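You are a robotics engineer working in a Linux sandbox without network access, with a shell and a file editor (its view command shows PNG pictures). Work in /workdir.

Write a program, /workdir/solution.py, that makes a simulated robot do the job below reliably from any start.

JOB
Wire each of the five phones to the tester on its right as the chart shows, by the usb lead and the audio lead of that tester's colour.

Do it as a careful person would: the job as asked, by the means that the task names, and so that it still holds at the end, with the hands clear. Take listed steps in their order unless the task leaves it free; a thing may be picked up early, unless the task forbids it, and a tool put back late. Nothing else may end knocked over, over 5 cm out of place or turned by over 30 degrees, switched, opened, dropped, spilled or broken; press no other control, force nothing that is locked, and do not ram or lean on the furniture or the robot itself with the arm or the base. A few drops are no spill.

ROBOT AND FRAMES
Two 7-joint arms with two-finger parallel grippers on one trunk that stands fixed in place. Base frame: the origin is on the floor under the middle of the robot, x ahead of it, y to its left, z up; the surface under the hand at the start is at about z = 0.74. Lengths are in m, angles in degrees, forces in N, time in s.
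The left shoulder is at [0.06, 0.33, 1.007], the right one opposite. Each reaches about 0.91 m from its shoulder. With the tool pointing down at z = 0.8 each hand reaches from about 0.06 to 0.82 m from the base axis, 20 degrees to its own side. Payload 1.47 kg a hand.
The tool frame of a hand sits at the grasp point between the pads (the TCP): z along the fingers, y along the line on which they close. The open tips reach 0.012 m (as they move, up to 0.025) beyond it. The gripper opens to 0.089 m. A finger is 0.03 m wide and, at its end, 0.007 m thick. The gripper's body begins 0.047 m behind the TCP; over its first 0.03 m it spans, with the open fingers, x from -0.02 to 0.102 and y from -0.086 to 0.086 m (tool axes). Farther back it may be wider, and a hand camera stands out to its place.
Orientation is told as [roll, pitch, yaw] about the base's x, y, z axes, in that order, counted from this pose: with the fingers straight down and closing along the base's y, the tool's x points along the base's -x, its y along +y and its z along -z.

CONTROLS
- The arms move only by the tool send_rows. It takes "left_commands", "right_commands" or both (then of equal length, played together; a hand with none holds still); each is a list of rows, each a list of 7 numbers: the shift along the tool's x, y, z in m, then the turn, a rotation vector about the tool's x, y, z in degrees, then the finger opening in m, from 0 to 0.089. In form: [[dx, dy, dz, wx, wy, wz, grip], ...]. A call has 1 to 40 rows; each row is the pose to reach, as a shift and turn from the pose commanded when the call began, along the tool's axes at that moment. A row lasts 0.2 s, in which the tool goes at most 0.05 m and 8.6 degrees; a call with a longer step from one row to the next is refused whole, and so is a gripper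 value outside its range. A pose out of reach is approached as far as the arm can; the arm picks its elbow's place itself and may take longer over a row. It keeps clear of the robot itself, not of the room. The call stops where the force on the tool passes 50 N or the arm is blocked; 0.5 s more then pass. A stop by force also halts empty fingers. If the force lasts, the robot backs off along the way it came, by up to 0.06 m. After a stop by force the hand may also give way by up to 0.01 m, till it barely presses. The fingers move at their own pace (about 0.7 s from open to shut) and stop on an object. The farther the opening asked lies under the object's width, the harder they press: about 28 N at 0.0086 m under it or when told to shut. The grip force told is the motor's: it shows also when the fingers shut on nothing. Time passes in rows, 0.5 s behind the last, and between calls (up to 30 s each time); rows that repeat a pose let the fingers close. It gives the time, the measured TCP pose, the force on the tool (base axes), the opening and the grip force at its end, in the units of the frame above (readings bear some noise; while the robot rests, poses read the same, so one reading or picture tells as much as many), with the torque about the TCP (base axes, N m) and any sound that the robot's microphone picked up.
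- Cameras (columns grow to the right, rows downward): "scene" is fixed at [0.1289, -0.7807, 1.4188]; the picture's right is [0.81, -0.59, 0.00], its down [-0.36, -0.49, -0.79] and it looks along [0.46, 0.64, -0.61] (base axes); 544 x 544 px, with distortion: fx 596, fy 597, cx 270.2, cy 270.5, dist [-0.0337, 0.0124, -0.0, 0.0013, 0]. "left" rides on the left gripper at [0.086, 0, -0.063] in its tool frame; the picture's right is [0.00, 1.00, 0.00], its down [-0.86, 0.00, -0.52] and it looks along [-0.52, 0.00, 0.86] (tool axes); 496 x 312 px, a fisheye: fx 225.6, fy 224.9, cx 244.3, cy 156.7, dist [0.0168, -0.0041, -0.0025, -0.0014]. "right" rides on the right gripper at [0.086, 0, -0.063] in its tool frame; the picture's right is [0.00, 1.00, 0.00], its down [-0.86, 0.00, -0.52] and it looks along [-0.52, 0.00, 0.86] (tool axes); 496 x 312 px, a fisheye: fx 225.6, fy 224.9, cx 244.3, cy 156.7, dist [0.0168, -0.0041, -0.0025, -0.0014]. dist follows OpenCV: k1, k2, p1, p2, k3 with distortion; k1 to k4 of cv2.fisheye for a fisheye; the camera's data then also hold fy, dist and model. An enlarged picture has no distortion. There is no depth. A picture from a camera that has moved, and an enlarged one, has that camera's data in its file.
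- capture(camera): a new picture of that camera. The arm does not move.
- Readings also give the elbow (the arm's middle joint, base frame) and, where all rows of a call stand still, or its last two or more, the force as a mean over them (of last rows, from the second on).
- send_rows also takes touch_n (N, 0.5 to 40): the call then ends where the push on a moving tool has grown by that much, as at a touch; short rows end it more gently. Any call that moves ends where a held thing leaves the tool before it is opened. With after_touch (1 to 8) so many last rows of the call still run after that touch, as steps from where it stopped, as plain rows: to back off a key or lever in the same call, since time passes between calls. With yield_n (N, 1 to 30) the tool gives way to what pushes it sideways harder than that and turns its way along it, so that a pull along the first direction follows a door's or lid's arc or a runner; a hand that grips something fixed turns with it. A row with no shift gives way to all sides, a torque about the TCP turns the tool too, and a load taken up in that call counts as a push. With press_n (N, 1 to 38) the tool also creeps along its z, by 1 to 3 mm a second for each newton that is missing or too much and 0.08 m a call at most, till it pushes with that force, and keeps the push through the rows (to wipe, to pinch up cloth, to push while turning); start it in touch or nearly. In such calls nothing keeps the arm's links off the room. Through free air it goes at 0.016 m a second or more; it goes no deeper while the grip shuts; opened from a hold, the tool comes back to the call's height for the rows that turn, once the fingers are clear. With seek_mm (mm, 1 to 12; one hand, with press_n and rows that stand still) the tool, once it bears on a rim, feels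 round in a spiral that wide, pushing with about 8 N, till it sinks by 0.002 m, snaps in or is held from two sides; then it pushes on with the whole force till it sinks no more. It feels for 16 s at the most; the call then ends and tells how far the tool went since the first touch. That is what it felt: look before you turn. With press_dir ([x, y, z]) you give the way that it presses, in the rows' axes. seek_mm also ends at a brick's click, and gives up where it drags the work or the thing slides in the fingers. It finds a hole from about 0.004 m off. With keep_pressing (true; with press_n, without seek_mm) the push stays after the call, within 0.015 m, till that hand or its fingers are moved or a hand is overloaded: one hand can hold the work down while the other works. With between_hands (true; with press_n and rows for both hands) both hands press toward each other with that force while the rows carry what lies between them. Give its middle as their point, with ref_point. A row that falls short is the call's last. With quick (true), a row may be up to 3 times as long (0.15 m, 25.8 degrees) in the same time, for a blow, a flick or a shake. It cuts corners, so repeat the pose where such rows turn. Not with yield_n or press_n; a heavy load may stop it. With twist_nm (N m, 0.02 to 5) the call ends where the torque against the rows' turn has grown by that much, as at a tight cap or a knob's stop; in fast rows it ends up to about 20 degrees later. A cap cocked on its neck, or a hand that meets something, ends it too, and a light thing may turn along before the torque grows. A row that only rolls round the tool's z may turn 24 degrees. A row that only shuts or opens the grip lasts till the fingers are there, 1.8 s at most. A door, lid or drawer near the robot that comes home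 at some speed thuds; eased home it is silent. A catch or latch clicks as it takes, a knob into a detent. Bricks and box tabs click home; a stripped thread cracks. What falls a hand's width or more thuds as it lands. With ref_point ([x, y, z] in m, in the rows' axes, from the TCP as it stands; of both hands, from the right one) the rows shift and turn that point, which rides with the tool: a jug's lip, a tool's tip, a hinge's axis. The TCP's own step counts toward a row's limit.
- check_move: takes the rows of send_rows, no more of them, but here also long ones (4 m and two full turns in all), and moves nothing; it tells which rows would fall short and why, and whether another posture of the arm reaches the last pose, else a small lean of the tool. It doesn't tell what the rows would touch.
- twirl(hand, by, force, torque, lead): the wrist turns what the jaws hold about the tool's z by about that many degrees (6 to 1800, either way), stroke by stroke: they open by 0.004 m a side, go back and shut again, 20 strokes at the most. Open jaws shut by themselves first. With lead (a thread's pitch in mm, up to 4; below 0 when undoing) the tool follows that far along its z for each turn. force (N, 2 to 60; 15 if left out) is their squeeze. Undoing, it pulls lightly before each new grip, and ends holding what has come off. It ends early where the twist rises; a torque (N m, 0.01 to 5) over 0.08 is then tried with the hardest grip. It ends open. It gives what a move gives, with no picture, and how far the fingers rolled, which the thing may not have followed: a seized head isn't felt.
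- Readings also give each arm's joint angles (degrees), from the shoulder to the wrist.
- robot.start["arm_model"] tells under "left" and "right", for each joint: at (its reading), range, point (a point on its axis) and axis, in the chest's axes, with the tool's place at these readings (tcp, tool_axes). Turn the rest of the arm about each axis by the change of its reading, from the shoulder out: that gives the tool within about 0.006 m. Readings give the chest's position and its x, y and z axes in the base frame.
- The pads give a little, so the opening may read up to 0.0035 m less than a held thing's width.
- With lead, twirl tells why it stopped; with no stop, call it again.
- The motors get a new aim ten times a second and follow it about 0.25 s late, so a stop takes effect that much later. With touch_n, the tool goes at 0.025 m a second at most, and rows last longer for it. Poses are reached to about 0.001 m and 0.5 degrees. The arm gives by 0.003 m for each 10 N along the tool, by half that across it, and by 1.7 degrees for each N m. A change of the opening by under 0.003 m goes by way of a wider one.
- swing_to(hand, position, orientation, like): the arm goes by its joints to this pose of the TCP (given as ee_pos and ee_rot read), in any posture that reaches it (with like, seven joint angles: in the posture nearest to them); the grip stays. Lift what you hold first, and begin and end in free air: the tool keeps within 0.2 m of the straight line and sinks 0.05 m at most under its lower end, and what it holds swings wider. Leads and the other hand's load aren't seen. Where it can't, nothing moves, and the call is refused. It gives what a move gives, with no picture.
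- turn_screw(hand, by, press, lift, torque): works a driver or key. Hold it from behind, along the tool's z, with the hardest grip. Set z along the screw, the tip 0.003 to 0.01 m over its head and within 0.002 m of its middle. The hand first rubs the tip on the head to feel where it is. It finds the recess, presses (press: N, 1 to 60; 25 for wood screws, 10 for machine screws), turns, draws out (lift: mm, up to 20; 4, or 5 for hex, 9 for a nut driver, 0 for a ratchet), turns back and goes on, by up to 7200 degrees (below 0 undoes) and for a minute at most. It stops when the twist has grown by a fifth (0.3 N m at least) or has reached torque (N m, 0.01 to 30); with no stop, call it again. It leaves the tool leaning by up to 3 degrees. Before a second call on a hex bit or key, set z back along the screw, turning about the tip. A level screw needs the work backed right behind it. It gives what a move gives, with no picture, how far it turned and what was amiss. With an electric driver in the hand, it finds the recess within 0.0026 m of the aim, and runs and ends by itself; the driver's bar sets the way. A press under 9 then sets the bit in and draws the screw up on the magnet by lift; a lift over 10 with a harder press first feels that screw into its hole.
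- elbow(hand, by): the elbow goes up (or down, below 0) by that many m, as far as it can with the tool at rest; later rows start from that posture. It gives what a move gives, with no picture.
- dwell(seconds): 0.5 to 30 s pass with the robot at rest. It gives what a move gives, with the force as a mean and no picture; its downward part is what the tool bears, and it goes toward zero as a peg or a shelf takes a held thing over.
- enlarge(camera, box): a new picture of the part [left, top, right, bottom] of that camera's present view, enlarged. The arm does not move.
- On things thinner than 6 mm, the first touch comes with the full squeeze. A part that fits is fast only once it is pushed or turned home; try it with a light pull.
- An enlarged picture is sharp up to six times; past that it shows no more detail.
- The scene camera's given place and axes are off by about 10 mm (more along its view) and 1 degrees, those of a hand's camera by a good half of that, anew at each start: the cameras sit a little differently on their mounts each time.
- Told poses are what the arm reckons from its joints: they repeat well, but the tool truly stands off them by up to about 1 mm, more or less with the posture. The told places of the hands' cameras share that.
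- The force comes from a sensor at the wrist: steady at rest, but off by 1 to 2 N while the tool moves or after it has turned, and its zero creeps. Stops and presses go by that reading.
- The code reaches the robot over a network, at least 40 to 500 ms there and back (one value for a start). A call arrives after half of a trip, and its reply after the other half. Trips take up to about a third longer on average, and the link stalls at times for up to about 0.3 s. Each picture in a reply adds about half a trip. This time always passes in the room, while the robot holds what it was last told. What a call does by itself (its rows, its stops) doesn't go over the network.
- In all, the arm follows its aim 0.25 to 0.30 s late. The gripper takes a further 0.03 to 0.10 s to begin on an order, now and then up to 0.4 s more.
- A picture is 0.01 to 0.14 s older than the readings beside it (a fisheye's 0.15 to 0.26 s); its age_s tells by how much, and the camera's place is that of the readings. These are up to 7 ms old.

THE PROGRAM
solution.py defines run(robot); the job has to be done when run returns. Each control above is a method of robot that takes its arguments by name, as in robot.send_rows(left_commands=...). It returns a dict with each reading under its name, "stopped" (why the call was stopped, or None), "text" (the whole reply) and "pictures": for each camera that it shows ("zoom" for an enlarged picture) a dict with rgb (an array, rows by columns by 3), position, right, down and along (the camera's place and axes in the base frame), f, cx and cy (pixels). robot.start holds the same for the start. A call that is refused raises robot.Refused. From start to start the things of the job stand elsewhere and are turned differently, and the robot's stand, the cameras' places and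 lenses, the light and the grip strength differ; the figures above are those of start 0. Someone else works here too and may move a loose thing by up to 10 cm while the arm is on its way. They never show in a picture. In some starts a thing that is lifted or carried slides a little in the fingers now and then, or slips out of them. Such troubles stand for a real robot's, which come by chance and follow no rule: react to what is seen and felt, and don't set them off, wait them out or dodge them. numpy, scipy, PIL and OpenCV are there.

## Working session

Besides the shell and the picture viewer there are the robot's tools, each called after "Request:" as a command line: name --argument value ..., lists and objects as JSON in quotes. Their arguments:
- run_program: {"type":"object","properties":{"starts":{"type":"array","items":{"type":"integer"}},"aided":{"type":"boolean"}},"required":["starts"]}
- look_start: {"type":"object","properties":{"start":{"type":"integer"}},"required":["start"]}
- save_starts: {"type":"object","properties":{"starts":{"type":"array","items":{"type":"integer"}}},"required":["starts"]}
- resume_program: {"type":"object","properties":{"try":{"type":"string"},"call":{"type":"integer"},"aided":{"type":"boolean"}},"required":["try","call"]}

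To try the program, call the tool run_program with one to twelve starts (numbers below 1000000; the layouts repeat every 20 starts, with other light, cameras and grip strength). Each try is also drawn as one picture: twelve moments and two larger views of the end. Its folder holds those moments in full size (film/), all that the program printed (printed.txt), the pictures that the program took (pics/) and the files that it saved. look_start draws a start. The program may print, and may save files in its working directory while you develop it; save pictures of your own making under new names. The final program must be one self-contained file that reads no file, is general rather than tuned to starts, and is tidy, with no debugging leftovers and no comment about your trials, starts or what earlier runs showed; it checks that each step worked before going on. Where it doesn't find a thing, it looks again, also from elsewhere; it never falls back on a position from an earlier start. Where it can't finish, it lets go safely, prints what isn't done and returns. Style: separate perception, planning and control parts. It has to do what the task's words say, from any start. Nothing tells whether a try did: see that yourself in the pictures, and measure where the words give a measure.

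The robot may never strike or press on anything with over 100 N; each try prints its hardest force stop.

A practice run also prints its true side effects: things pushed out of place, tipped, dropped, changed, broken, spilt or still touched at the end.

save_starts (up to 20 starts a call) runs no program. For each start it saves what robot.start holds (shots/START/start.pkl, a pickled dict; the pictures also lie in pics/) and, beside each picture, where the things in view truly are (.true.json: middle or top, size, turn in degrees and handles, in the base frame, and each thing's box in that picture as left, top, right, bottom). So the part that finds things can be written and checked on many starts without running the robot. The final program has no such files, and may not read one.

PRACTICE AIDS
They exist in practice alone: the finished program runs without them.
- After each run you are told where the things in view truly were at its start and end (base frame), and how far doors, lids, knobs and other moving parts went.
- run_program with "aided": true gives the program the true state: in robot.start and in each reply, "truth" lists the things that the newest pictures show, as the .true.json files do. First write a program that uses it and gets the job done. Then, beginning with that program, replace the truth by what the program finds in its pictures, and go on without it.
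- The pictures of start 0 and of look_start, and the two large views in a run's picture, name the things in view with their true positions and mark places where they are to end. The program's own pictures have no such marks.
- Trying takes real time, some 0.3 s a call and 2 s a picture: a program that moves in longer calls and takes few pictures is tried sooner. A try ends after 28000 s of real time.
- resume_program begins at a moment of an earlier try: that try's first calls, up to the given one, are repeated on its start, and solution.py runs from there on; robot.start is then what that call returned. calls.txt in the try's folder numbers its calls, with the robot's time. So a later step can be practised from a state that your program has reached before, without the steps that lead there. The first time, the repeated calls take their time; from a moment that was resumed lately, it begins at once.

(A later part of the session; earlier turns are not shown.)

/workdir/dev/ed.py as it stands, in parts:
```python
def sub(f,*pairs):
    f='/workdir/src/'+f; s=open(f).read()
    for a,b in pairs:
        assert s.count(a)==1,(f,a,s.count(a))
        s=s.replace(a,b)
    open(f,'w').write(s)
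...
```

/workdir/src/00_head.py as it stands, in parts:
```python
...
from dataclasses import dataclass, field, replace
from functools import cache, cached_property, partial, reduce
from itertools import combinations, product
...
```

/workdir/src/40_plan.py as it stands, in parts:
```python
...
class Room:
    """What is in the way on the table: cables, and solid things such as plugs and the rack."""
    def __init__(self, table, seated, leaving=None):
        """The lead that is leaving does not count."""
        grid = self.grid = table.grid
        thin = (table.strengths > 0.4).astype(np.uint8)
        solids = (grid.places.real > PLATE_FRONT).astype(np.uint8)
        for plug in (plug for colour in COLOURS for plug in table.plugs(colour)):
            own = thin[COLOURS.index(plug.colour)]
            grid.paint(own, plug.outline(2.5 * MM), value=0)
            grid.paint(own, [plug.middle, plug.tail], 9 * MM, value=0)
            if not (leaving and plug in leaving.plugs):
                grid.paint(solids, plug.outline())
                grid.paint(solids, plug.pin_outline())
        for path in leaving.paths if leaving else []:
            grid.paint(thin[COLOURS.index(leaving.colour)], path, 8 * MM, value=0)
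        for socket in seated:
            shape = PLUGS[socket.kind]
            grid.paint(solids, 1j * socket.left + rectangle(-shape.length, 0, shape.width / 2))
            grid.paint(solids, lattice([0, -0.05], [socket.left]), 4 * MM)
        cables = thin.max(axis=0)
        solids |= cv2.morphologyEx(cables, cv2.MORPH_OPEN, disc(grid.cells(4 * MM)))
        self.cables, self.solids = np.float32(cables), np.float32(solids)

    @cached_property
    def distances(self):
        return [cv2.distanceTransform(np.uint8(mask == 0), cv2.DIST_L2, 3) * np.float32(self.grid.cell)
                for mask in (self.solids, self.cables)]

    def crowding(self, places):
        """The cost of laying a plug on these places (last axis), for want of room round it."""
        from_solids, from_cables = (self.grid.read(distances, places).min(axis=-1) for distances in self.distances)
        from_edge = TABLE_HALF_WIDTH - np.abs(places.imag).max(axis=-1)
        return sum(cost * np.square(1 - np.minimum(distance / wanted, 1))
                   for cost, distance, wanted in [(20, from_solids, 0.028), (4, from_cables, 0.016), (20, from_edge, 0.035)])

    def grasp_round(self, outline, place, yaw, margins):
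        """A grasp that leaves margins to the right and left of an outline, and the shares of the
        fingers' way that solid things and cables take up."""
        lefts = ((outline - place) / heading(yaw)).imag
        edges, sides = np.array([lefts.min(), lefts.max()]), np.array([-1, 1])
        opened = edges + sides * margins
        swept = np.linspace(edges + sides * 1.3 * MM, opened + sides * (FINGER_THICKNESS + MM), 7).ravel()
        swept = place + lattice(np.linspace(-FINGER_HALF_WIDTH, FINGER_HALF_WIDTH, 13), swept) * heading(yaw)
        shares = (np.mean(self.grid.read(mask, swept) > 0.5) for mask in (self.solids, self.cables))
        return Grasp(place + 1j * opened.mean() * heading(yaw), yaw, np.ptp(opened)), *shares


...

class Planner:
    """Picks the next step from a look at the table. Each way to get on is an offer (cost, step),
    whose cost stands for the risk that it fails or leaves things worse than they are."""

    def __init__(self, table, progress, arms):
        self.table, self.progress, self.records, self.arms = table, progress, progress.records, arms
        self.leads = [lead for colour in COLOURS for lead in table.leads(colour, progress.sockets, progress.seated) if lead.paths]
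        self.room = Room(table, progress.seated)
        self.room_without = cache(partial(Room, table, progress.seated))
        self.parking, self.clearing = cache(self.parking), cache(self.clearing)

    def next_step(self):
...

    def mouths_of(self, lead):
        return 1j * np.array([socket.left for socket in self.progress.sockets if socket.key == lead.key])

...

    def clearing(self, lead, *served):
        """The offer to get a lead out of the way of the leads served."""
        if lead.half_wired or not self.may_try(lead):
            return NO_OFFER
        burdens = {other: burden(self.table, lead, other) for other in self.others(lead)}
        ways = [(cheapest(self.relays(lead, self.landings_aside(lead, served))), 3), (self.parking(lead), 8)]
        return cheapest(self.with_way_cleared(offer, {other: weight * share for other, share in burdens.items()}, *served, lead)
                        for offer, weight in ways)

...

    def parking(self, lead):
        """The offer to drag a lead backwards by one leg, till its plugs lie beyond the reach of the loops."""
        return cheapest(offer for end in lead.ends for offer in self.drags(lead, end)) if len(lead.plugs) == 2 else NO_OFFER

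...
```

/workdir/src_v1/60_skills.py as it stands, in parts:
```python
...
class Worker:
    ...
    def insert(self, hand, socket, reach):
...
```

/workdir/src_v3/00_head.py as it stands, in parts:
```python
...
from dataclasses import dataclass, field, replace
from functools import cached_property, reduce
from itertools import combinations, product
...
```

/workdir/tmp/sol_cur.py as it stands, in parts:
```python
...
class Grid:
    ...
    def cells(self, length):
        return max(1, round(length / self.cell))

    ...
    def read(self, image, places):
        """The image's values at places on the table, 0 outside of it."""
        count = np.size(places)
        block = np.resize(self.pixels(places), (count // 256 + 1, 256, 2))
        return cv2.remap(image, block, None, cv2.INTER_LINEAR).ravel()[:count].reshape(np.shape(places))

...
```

```bash
cd /workdir && cat src/10_view.py src/30_leads.py; cat dev/t_plan.py dev/ld.py
```

```text
# ======================================================================================
# Perception: pictures
# ======================================================================================

class View:
    """A picture with its camera's pose in some frame, corrected by the error of the camera's mount."""

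    def __init__(self, picture, frame, mount_error):
        self.picture = picture
        self.rgb = picture["rgb"]
        told = np.stack([picture["right"], picture["down"], picture["along"]], axis=1)
        self.position = frame.from_base(picture["position"] + told @ mount_error[:3])
        self.axes = turn(yaw=-frame.yaw) @ told @ Rotation.from_rotvec(mount_error[3:]).as_matrix()

    def project(self, points):
        picture = self.picture
        x, y, z = np.moveaxis((np.asarray(points) - self.position) @ self.axes, -1, 0)
        if picture.get("model") == "fisheye":
            radius = np.hypot(x, y) + 1e-12
            angle = np.arctan2(radius, z)
            scale = angle * np.polyval([*picture["dist"][::-1], 1.0], angle ** 2) / radius
        else:
            scale = 1 / np.maximum(z, 1e-6)
        return np.stack([picture["f"] * x * scale + picture["cx"],
                         picture.get("fy", picture["f"]) * y * scale + picture["cy"]], axis=-1)

    def shows(self, points, margin=1):
        pixels = self.project(points)
        size = np.array(self.rgb.shape[1::-1])
        return np.all((pixels >= margin) & (pixels <= size - 1 - margin), axis=-1)

    def sample(self, points, images):
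        """The values of images that lie like the picture, at a two-dimensional array of points."""
        pixels = self.project(points).astype(np.float32)
        return np.stack([cv2.remap(image, pixels, None, cv2.INTER_LINEAR) for image in images])


def colour_strengths(rgb):
    """For each of the five colours, the share of each pixel that it covers."""
    image = rgb.astype(np.float32)
    some = image[::4, ::4].reshape(-1, 3)
    top = some.max(axis=1)
    grey = some[(np.ptp(some, axis=1) < 0.25 * top) & (top > 70) & (top < 250)]
    if len(grey) > 50:
        cast = np.median(grey, axis=0)
        image *= cast.mean() / cast
    hue, saturation, value = cv2.split(cv2.cvtColor(image, cv2.COLOR_RGB2HSV))
    strengths = []
    for own_hue, own_saturation in PAINTS.values():
        gap = np.abs(hue - own_hue)
        chroma = np.clip((27 - np.minimum(gap, 360 - gap)) / 10, 0, 1) * saturation * value
        vivid = np.clip((chroma / (value + 10) / own_saturation - 0.2) / 0.62, 0, 1)
        strengths.append(np.maximum(cv2.dilate(vivid, disc(2)) * chroma / (cv2.dilate(chroma, disc(2)) + 1), vivid ** 2))
    return np.stack(strengths)


def disc(radius):
    return cv2.getStructuringElement(cv2.MORPH_ELLIPSE, (2 * radius + 1, 2 * radius + 1))


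class Grid:
    """Square cells that cover a level rectangle; images on it have rows ahead and columns to the left."""

    def __init__(self, low, high, cell):
        self.low, self.cell = low, cell
        self.places = np.arange(low.real, high.real, cell)[:, None] + 1j * np.arange(low.imag, high.imag, cell)
        self.shape = self.places.shape

    def cells(self, length):
        return max(1, round(length / self.cell))

    def pixels(self, places):
        offsets = (np.ravel(places) - self.low) / self.cell
        return np.column_stack([offsets.imag, offsets.real]).astype(np.float32)

    def read(self, image, places):
        """The image's values at places on the table, 0 outside of it."""
        count = np.size(places)
        block = np.resize(self.pixels(places), (count // 256 + 1, 256, 2))
        return cv2.remap(image, block, None, cv2.INTER_LINEAR).ravel()[:count].reshape(np.shape(places))

    def paint(self, mask, places, width=None, value=1):
        """Paints the line of that width through these places, or without a width the area that they bound."""
        pixels = [np.round(16 * self.pixels(places)).astype(np.int32)]
        if width:
            cv2.polylines(mask, pixels, False, value, self.cells(width), shift=4)
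        else:
            cv2.fillPoly(mask, pixels, value, shift=4)


class Patch:
    """The colours of thin things in a level plane, as one enlarged view shows them, seen from above."""

    def __init__(self, view, grid, height):
        self.grid = grid
        self.eye, self.eye_height = under(view.position), view.position[2] - height
        corners = self.eye + lattice([0, 0.1], [0, 0.1]) * heading(np.angle(under(view.axes[:, 2])))
        mapping = cv2.getPerspectiveTransform(np.float32(view.project(above(corners, height))), grid.pixels(corners))
        self.seen, *strengths = (cv2.warpPerspective(image, mapping, grid.shape[::-1]) for image in
                                 [np.ones(view.rgb.shape[:2], np.float32), *colour_strengths(view.rgb)])
        size = tuple(count // grid.cells(0.004) for count in grid.shape[::-1])
        known = cv2.resize(self.seen, size, interpolation=cv2.INTER_AREA) > 0.99
        self.strengths = [self.without_ground(strength, known) for strength in strengths]

    @staticmethod
    def without_ground(strength, known):
        """Takes away what belongs to broad coloured areas, such as mats."""
        coarse = cv2.resize(strength, known.shape[::-1], interpolation=cv2.INTER_AREA)
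        lowest = cv2.erode(np.where(known, coarse, 1), np.ones((9, 9), np.uint8))
        ground = cv2.dilate(np.where(known, lowest, 0), np.ones((11, 11), np.uint8))
        ground = cv2.resize(np.minimum(ground, 0.6), strength.shape[::-1])
        return np.maximum(strength - ground, 0) / (1 - ground)

    def slant(self, place):
        """How far a thing at this place seems to shift for each unit of its height."""
        return (place - self.eye) / self.eye_height


def own_and_other(strengths, colour):
    """The strength of one colour, and that of the strongest other one."""
    others = list(strengths)
    return others.pop(COLOURS.index(colour)), reduce(np.maximum, others)


# ======================================================================================
# Perception: plugs and cables
# ======================================================================================

TRACE_STEP = 4 * MM


@dataclass(eq=False)
class Plug:
    """A plug's body as seen: its middle on the table, the way that it points and its size."""
    colour: str
    middle: complex
    yaw: float
    length: float
    width: float
    misfit: float = 0.0

    def at(self, offsets):
        return self.middle + offsets * heading(self.yaw)

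    @property
    def front(self):
        return self.at(self.length / 2)

    @property
    def tail(self):
        return self.at(-self.length / 2 - RELIEF_LENGTH)

    def unlikeness(self, kind):
        """How badly its size fits that kind, lying flat or on its side, in mm."""
        shape = PLUGS[kind]
        across = min(abs(self.width - shape.width), abs(self.width - BODY_HEIGHT) + 1.5 * MM)
        return (across + 0.4 * abs(self.length - shape.length)) / MM

    @property
    def kind(self):
        return min(PLUGS, key=self.unlikeness)

    def outline(self, margin=0.0):
        return self.at(rectangle(-self.length / 2 - margin, self.length / 2 + margin, self.width / 2 + margin))

    def pin_outline(self):
        shape = PLUGS[self.kind]
        return self.at(rectangle(0, self.length / 2 + shape.pin_length, shape.mouth[0]))


def outside_of_plug(offsets, length, width, slant):
    """How far offsets lie outside of the outline of a rounded body and its sleeve, seen at a slant."""
    ahead, left = offsets.real, np.abs(offsets.imag)
    sweep = slant * BODY_HEIGHT / 3
    normal = 1j * heading(np.angle(slant))
    body = reduce(np.maximum, [np.abs(ahead) - length / 2 - abs(sweep.real), left - width / 2 - abs(sweep.imag),
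                               np.abs((offsets / normal).real) - abs(normal.real) * length / 2 - abs(normal.imag) * width / 2])
    radius = np.interp(ahead, [-length / 2 - RELIEF_LENGTH, -length / 2], [2 * MM, SLEEVE_RADIUS])
    return np.minimum(body, np.maximum(left - radius * np.hypot(1, slant.imag), ahead))


def fit_plug(patch, guess):
    """Fits the outline of a plug to its colour in the patch. Other cables may cover it or lie beside it."""
    window = Grid(-0.021 - 0.014j, 0.022 + 0.0141j, 0.7 * MM)
    places = guess.at(window.places)
    own, other = own_and_other([patch.grid.read(strength, places) for strength in patch.strengths], guess.colour)
    trusted = np.maximum(1 - 2 * cv2.dilate(other, disc(1)), 0) * patch.grid.read(patch.seen, places)
    slant = patch.slant(guess.middle) / heading(guess.yaw)

    def misfits(values, softness):
        outside = outside_of_plug((window.places - under(values)) / heading(values[2]), *values[3:], slant)
        gap = own - (0.5 - 0.5 * np.tanh(outside / softness))
        weights = trusted / (1 + (gap > 0) * np.square(np.square(np.maximum(outside, 0) / (2.5 * softness))))
        return np.append(gap * weights, (values[3:] - [0.023, 0.012]) / (4 * MM))

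    values = np.array([0, 0, 0, guess.length, guess.width])
    for softness in (1.3 * MM, 0.7 * MM):
        fit = least_squares(misfits, values, x_scale=[MM, MM, 0.1, MM, MM], args=(softness,), max_nfev=10, ftol=3e-3)
        values = fit.x
    inside = outside_of_plug((window.places - under(values)) / heading(values[2]), *values[3:], slant) < 0
    misfit = np.sqrt(2 * fit.cost / (trusted[inside].sum() + 1)) + 0.3 * (1 - np.sum(own[inside]) / (inside.sum() + 1))
    return Plug(guess.colour, guess.at(under(values)), wrap(guess.yaw + values[2]), *values[3:], misfit)


def plug_guesses(grid, strengths, colour):
    """Rough plugs, the likeliest first: thick spots of a colour with a cable behind and none around."""
    own, other = own_and_other(strengths, colour)
    other = cv2.dilate(other, disc(grid.cells(1 * MM)))
    bridged = np.maximum(own, np.minimum(cv2.morphologyEx(own, cv2.MORPH_CLOSE, disc(grid.cells(3.5 * MM))), other))
    thickness = cv2.distanceTransform((bridged > 0.5).astype(np.uint8), cv2.DIST_L2, 3) * grid.cell
    stride = grid.cells(1.6 * MM)
    middles = grid.places[::stride, ::stride][thickness[::stride, ::stride] > 3.1 * MM]
    middles = middles[::1 + len(middles) // 800]
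    if not len(middles):
        return []
    maybe_own = np.maximum(bridged, 0.6 * other)
    yaws, widths = np.arange(0, 2 * np.pi, 12 * DEG), (0.0095, 0.015)
    aheads, sides = np.array([-9, -4.5, 0, 4.5, 9]) * MM, np.array([-1, 1])
    scores = []
    for width in widths:
        parts = [(1.0, maybe_own, lattice(aheads, sides * (width / 2 - 1.5 * MM))),
                 (0.5, maybe_own, lattice([-0.016, -0.019, -0.022], [0])),
                 (-0.5, own, lattice(aheads, sides * (width / 2 + 4 * MM))),
                 (-0.4, own, lattice([0.0175], [-0.003, 0, 0.003])),
                 (-0.3, own, lattice([-0.019], sides * 0.006))]
        scores.append(sum(weight * grid.read(image, middles[:, None, None] + np.outer(heading(yaws), offsets)).mean(axis=-1)
                          for weight, image, offsets in parts))
    scores, guesses = np.array(scores), []
    while scores.max() > 0.9 and len(guesses) < 8:
        which, where, way = np.unravel_index(np.argmax(scores), scores.shape)
        guesses.append(Plug(colour, middles[where], yaws[way], 0.023, widths[which]))
        offsets = (middles - middles[where]) / heading(yaws[way])
        scores[:, (np.abs(offsets.real) < 0.018) & (np.abs(offsets.imag) < 0.008)] = 0
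    return guesses


def trace_cable(grid, ridge, start, yaw, ends=()):
    """Follows a cable from a start by a beam search. For each plug of ends that a cable of the right
    length can reach, and under None for the best open path, gives (share of it seen, path)."""
    turns = np.array([0, -6, 6, -14, 14, -26, 26]) * DEG
    places, ways, scores = np.array([start]), heading([yaw]), np.zeros(1)
    history, results = [], {}

    def path_to(index):
        path = []
        for earlier, parents in reversed(history):
            path.append(earlier[index])
            index = parents[index]
        return np.array([start, *path[::-1]])

    for count in range(1, round(1.08 * CABLE_LENGTH / TRACE_STEP) + 1):
        ways = ways[:, None] * heading(turns)
        gains = grid.read(ridge, places[:, None, None] + ways[..., None] * [TRACE_STEP / 2, TRACE_STEP]).mean(axis=-1)
        scores = (scores[:, None] + gains - 1.2 * turns ** 2).ravel()
        places, ways = (places[:, None] + TRACE_STEP * ways).ravel(), ways.ravel()
        order = np.argsort(-scores)
        cells = np.round(places / (2.5 * MM))
        keys = 1e6 * cells.real + 1e2 * cells.imag + np.round(np.angle(ways) / (15 * DEG))
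        kept = order[np.sort(np.unique(keys[order], return_index=True)[1])[:200]]
        places, ways, scores = places[kept], ways[kept], scores[kept]
        history.append((places, kept // len(turns)))
        length = count * TRACE_STEP
        if count == round(0.88 * CABLE_LENGTH / TRACE_STEP):
            results[None] = scores[0] / count, path_to(0)
        for end in ends if length > 0.82 * CABLE_LENGTH else []:
            misses = np.abs((places - end.tail) / (3 * MM)) ** 2 + np.abs((ways - heading(end.yaw)) / 0.5) ** 2
            shares = (scores - misses - ((length - CABLE_LENGTH) / 0.015) ** 2) / count
            if shares.max() > results.get(end, (0.5,))[0]:
                results[end] = shares.max(), path_to(shares.argmax())
    return results


@dataclass(eq=False)
class End:
    """A loose end of a lead: its socket, its plug if that is seen, and its cable's path from there on in even steps."""
    socket: Socket
    plug: Plug = None
    path: np.ndarray = None


@dataclass(eq=False)
class Lead:
    """A lead that is not yet fully plugged in."""
    ends: list
    whole: bool             # whether its cable is followed all the way from one loose plug to the other

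    @property
    def key(self):
        return self.ends[0].socket.key

    @property
    def colour(self):
        return self.ends[0].socket.colour

    @property
    def half_wired(self):
        return len(self.ends) == 1

    @property
    def plugs(self):
        return [end.plug for end in self.ends if end.plug]

    @property
    def paths(self):
        return [end.path for end in self.ends if end.path is not None]

    @cached_property
    def course(self):
        """Places in small steps all along its cable and its plugs."""
        cables = [np.interp(np.arange(0, len(path) - 1, 0.4), range(len(path)), path) for path in self.paths]
        return np.concatenate([*cables[:1 if self.whole else 2], *(np.linspace(plug.tail, plug.front, 20) for plug in self.plugs)])


class Table:
    """What some views show of the leads on the table."""

    def __init__(self, views, grid, height=BODY_HEIGHT / 2):
        self.grid = grid
        self.patches = [Patch(view, grid, height) for view in views]
        self.strengths = np.zeros((len(COLOURS), *grid.shape), np.float32)
        nearest = np.full(grid.shape, np.inf)
        for patch in self.patches:
            aside = np.abs(grid.places[0].imag - patch.eye.imag)
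            better = (cv2.erode(patch.seen, disc(3)) > 0.99) & (aside < nearest)
            np.copyto(self.strengths, patch.strengths, where=better)
            np.copyto(nearest, aside, where=better)
        self.found = {}

    def plugs(self, colour):
        """The loose plugs of a colour."""
        if colour not in self.found:
            plugs = []
            for guess in plug_guesses(self.grid, self.strengths, colour):
                corners = guess.at(lattice([-0.022, 0.018], [-0.012, 0.012]))
                plug = fit_plug(max(self.patches, key=lambda patch: self.grid.read(patch.seen, corners).sum()
                                    - abs(patch.slant(guess.middle))), guess)
                is_new = all(abs(plug.middle - other.middle) > 7 * MM for other in plugs)
                on_table = abs(plug.middle.imag) < TABLE_HALF_WIDTH + 0.02
                if is_new and on_table and plug.misfit < 0.45 and plug.unlikeness(plug.kind) < 4:
                    plugs.append(plug)
            self.found[colour] = plugs
        return self.found[colour]

    def ridge(self, colour):
        """High along the middle of that colour's cables, and fair where they may be hidden or out of sight."""
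        own, other = own_and_other(self.strengths, colour)
        hidden = np.maximum(other, self.grid.places.real < TABLE_FRONT - 0.06)
        return cv2.GaussianBlur(np.maximum(own, 0.55 * hidden), (0, 0), 0.7 * MM / self.grid.cell)

    def leads(self, colour, sockets, seated):
        """The leads of a colour that have open sockets; the plugs seen are shared out by size and cable."""
        groups = [group for name in WIRING
                  if (group := [socket for socket in sockets if socket.key == (colour, name) and socket not in seated])]
        if not groups:
            return []
        plugs, ridge = self.plugs(colour)[:6], self.ridge(colour)
        traces = {plug: trace_cable(self.grid, ridge, plug.tail, plug.yaw + np.pi, set(plugs) - {plug}) for plug in plugs}

        def readings(sockets):
            for pair in product([None, *plugs], repeat=len(sockets)):
                seen = [plug for plug in pair if plug]
                if len(set(seen)) < len(seen):
                    continue
                links = [(*traces[one][other], one) for one in seen for other in seen if other in traces[one]]
                if links:
                    share, path, start = max(links, key=lambda link: link[0])
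                    paths = {plug: path if plug is start else path[::-1] for plug in seen}
                else:
                    share = max((traces[plug][None][0] for plug in seen), default=0.6)
                    paths = {plug: traces[plug][None][1] for plug in seen}
                cost = 25 * (0.8 - share) + sum(plug.unlikeness(socket.kind) + 3 * plug.misfit if plug else 8
                                                for plug, socket in zip(pair, sockets))
                if len(seen) == 2:
                    cost += 4 * (not links) + 0.5 * (seen[0].middle.imag < seen[1].middle.imag)
                yield cost, Lead([End(socket, plug, paths.get(plug)) for socket, plug in zip(sockets, pair)], bool(links))

        def shares_no_plug(choice):
            seen = [plug for _, lead in choice for plug in lead.plugs]
            return len(set(seen)) == len(seen)

        choices = filter(shares_no_plug, product(*(list(readings(group)) for group in groups)))
        leads = [lead for _, lead in min(choices, key=lambda choice: sum(cost for cost, _ in choice))]
        for lead in leads:
            if lead.half_wired and not lead.plugs:
                lead.ends[0].path = self.path_to_rack(next(socket for socket in seated if socket.key == lead.key))
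        return leads

    def path_to_rack(self, socket):
        """The path of the cable that hangs from a socket, from its far end on, or None."""
        tail = complex(-PLUGS[socket.kind].length - RELIEF_LENGTH, socket.left)
        slant = min((patch.slant(tail) for patch in self.patches), key=abs)
        start = tail + slant * (SOCKET_HEIGHT - BODY_HEIGHT / 2)
        share, path = trace_cable(self.grid, self.ridge(socket.colour), start, np.pi)[None]
        return path[::-1] if share > 0.55 else None

    def cover(self, colour, places):
        """How strongly other colours show, instead of this one, at these places."""
        own, other = own_and_other([self.grid.read(strength, places) for strength in self.strengths], colour)
        return other * (own < 0.4)


def find_cable_again(table, colour, piece):
    """The small shift at which a piece of cable shows in another view, or None."""
    shifts = lattice(*[np.arange(-0.008, 0.0081, 0.0005)] * 2)
    shares = table.grid.read(table.ridge(colour), shifts[:, None] + piece).mean(axis=1) - 8 * np.abs(shifts)
    return shifts[shares.argmax()] if shares.max() > 0.62 else None


def patch_before_rack(view, point):
    """What a view shows round a point before the face, in the level plane through it."""
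    low, high = under(point) - 0.045 - 0.02j, under(point) + 0.018 + 0.02j
    return Patch(view, Grid(low, complex(min(high.real, -3 * MM), high.imag), 0.3 * MM), point[2])


def find_held_plug(view, socket, front):
    """The middle of the front of a held plug's body, which should be about that point, and the angle by
    which it points down; None if it is not seen. A plug that points down looks shorter; it was taken
    with its lowest edge on the table. The sleeve tells where it is sideways, as no finger hides that."""
    shape, patch = PLUGS[socket.kind], patch_before_rack(view, front)
    plug = fit_plug(patch, Plug(socket.colour, under(front) - shape.length / 2, 0.0, shape.length, shape.width))
    rear = plug.at(-plug.length / 2)
    log('fit', cmm(plug.front - under(front)), 'yaw %.1f %.1fx%.1f m%.2f' % (plug.yaw / DEG, plug.length * 1e3, plug.width * 1e3, plug.misfit))  #DBG
    if plug.misfit > 0.5 or abs(plug.front - under(front)) > 8 * MM:
        return None

    slant, droops = patch.slant(rear).real, np.arange(-12, 45, 0.5) * DEG
    sines, cosines = np.sin(droops), np.cos(droops)
    changes = ((shape.length - 2 * EDGE_RADIUS) * (cosines - 1 - slant * sines)
               + (BODY_HEIGHT - 2 * EDGE_RADIUS) * (sines + slant * (cosines - 1)))
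    best = np.argmin(np.abs(shape.held_length + changes - plug.length))
    rises = np.maximum(shape.pin_length * sines + (shape.mouth[1] - BODY_HEIGHT / 2) * cosines, -shape.length * sines)
    rise = max(rises[best], 0)

    lefts = front[1] + np.arange(-25, 26) * 0.2 * MM
    sleeve = lattice(rear.real - slant * BODY_HEIGHT / 3 - np.arange(1, 5) * MM, lefts).reshape(4, -1)
    weights = np.clip(patch.grid.read(patch.strengths[COLOURS.index(socket.colour)], sleeve).mean(axis=0) - 0.2, 1e-6, None)
    ahead = plug.front.real - rise * patch.slant(plug.front).real
    return np.array([ahead, np.average(lefts, weights=weights), front[2] + rise]), droops[best]


def seat_gap(view, socket):
    """How far the plug in a socket stands out from where a seated one ends, or None if there is none."""
    shape, patch = PLUGS[socket.kind], patch_before_rack(view, socket.point)
    rear, step = complex(-shape.seated_length, socket.left), 0.25 * MM
    aheads, lefts = np.arange(0.008, -0.012, -step), np.arange(-0.012, 0.012, step)
    own = patch.grid.read(patch.strengths[COLOURS.index(socket.colour)], rear + lattice(aheads, lefts))
    widths = own.reshape(len(aheads), -1).sum(axis=1) * step
    body = np.median(widths[:16])
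    if body < 0.7 * shape.width:
        return None
    end = aheads[np.argmax(widths < body - 0.3 * (shape.width - 2 * SLEEVE_RADIUS))]
    return -end - patch.slant(rear).real * BODY_HEIGHT / 3
import sys; sys.path.insert(0,'dev')
from ld import *
import time
def setup_for(run):
    rack,shots,f=lp(sorted(glob.glob(f'runs/{run}/cal*.pkl'))[-1]); return Progress(sockets_of(['red','yellow','green','blue','purple'])),[Arm(s,f['left'][0]) for s in SIDES]
def table_of(run,n):
    views,seated,hw=lp(f'runs/{run}/survey{int(n):02d}.pkl'); return Table(views,Grid(complex(-0.41,-hw),complex(-0.004,hw),0.8*MM)),set(seated)
def planner_at(run,n):
    p,arms=setup_for(run); table,p.seated=table_of(run,n); return Planner(table,p,arms)
def one(a):
    out=[]; m.log=lambda *x: out.append(' '.join(map(str,x))) if x[0]=='offers' else 0
    t=time.process_time(); p=planner_at(*a); t1=time.process_time(); s=p.next_step()
    return '%s:%s %.0f+%.0fs %s %s'%(a[0][9:],a[1],t1-t,time.process_time()-t1,cmm(s.landing) if isinstance(s,Move) else '',out[0][7:230])
if __name__=='__main__':
    from multiprocessing import Pool
    jobs=[]
    for n in sys.argv[1:]:
        if ':' in n: run=n.replace(':','_start'); continue
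        if n=='all': jobs+=[(r[5:],1) for r in sorted(glob.glob('runs/013_*')+glob.glob('runs/017_*'))]; continue
        jobs.append((run,n))
    for s in Pool(2).imap(one,jobs): print(s)
import glob,json,cv2,numpy as np,sys,types
def src(parts=None):
    fs=sorted(glob.glob('/workdir/src/*.py'))
    return ''.join(open(f).read() for f in fs)
m=types.ModuleType('sol'); sys.modules['sol']=m; open('/workdir/tmp/sol_cur.py','w').write(src()); exec(compile(src(),'/workdir/tmp/sol_cur.py','exec'),m.__dict__)
globals().update({k:v for k,v in m.__dict__.items() if not k.startswith('__')})
def load(f):
    d=json.load(open(f[:-4]+'.json')); d={k:(np.array(v) if isinstance(v,list) else v) for k,v in d.items()}
    d['rgb']=cv2.imread(f)[:,:,::-1].copy(); return d
np.set_printoptions(suppress=True,precision=4,linewidth=200)
def truth(st,cam='left'):
    out={}
    for cam in('left','right','scene'):
        for x in json.load(open(f'shots/{st}/pics/000_{cam}.true.json'))['things']: out[(x['name'],tuple(x['centre']))]=x
    return list(out.values())
import pickle
def unplain(o):
    if isinstance(o,dict) and '_' in o:
        d=dict(o); t=d.pop('_')
        if t=='View':
            v=View.__new__(View); v.__dict__.update(d); v.rgb=d['picture']['rgb']; return v
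        return m.__dict__[t](**d)
    if isinstance(o,list): return [unplain(i) for i in o]
    if isinstance(o,dict) and 'rgb' not in o: return {k:unplain(v) for k,v in o.items()}
    return o
def lp(f): return unplain(pickle.load(open(f,'rb')))
def mm(p):
    p=np.array(p,float); return '['+' '.join(['%.1f'%(v*1000) for v in p[:3]]+['%.1f'%(v/DEG) for v in p[3:]])+']'
def cmm(c): return '(%.1f,%.1f)'%(c.real*1000,c.imag*1000)
m.log=print; m.save=lambda *a:None; m.mm=mm; m.cmm=cmm
def short(s):
    k=s.end.socket; return k.colour[0]+k.lead[0]+k.device[0]+'/'+s.arm.side[0]+(('r' if s.flight else 'b' if s.width>0.005 else 'P' if s.landing.real<-0.175 else 'c') if isinstance(s,Move) else '')
m.short=short
```

```bash
cd /workdir && cat dev/ed.py && python3 - <<'E'
import sys; sys.path.insert(0,'dev')
from ed import *
sub('src/40_plan.py',
('''        self.room = Room(table, progress.seated)
        self.room_without = cache(partial(Room, table, progress.seated))
        self.parking, self.clearing = cache(self.parking), cache(self.clearing)
''','''        self.room, self.answers = Room(table, progress.seated), {}
'''),
('''class Planner:
''','''def remembered(method):
    """Keeps the answers of a planner's method, for as long as that planner lives."""
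    def answer(planner, *arguments):
        if (method, arguments) not in planner.answers:
            planner.answers[method, arguments] = method(planner, *arguments)
        return planner.answers[method, arguments]
    return answer


class Planner:
'''),
('''    def mouths_of(self, lead):''','''    @remembered
    def room_without(self, lead):
        return Room(self.table, self.progress.seated, lead)

    def mouths_of(self, lead):'''),
('''    def clearing(self, lead''','''    @remembered
    def clearing(self, lead'''),
('''    def parking(self, lead''','''    @remembered
    def parking(self, lead'''),
('''        self.cables, self.solids = np.float32(cables), np.float32(solids)
''','''        self.cables, self.solids = cables, solids
'''),
('''        return [cv2.distanceTransform(np.uint8(mask == 0), cv2.DIST_L2, 3) * np.float32(self.grid.cell)
                for mask in (self.solids, self.cables)]
''','''        """From solid things and from cables, in cells."""
        return [cv2.convertScaleAbs(cv2.distanceTransform(1 - mask, cv2.DIST_L2, 3)) for mask in (self.solids, self.cables)]
'''),
('''(self.grid.read(distances, places).min(axis=-1) for distances in self.distances)''','''(self.grid.read(cells, places).min(axis=-1) * self.grid.cell for cells in self.distances)'''),
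('''np.mean(self.grid.read(mask, swept) > 0.5)''','''self.grid.read(mask, swept).mean()'''))
sub('src/00_head.py',('from functools import cache, cached_property, partial, reduce','from functools import cached_property, reduce'))
E
python3 dev/t_mem.py
```

```text
def sub(f,*pairs):
    f='/workdir/src/'+f; s=open(f).read()
    for a,b in pairs:
        assert s.count(a)==1,(f,a,s.count(a))
        s=s.replace(a,b)
    open(f,'w').write(s)
def between(f,a,b,new):
    f='/workdir/src/'+f; s=open(f).read(); i=s.index(a); j=s.index(b,i) if b else len(s)
    open(f,'w').write(s[:i]+new+s[j:])
start (91, 91)
setup (91, 102)
1 bat/rP table (226, 226) planner (230, 230) step (328, 328) after (328, 328) 0.7 1.1 4.9
2 pup/rr table (432, 432) planner (432, 432) step (551, 551) after (551, 551) 0.5 1.1 5.0
3 pup/rr table (652, 652) planner (652, 652) step (770, 770) after (770, 770) 0.6 1.1 4.6
4 pup/r table (871, 871) planner (871, 871) step (977, 977) after (977, 977) 0.5 1.1 4.1
5 pap/rr table (1091, 1091) planner (1091, 1091) step (1197, 1197) after (1197, 1197) 0.6 1.0 4.2
6 pap/rr table (1298, 1298) planner (1298, 1298) step (1404, 1404) after (1404, 1404) 0.7 1.1 5.8Traceback (most recent call last):
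  File "<stdin>", line 3, in <module>
  File "/workdir/dev/ed.py", line 2, in sub
    f='/workdir/src/'+f; s=open(f).read()
                           ~~~~^^^
FileNotFoundError: [Errno 2] No such file or directory: '/workdir/src/src/40_plan.py'
```

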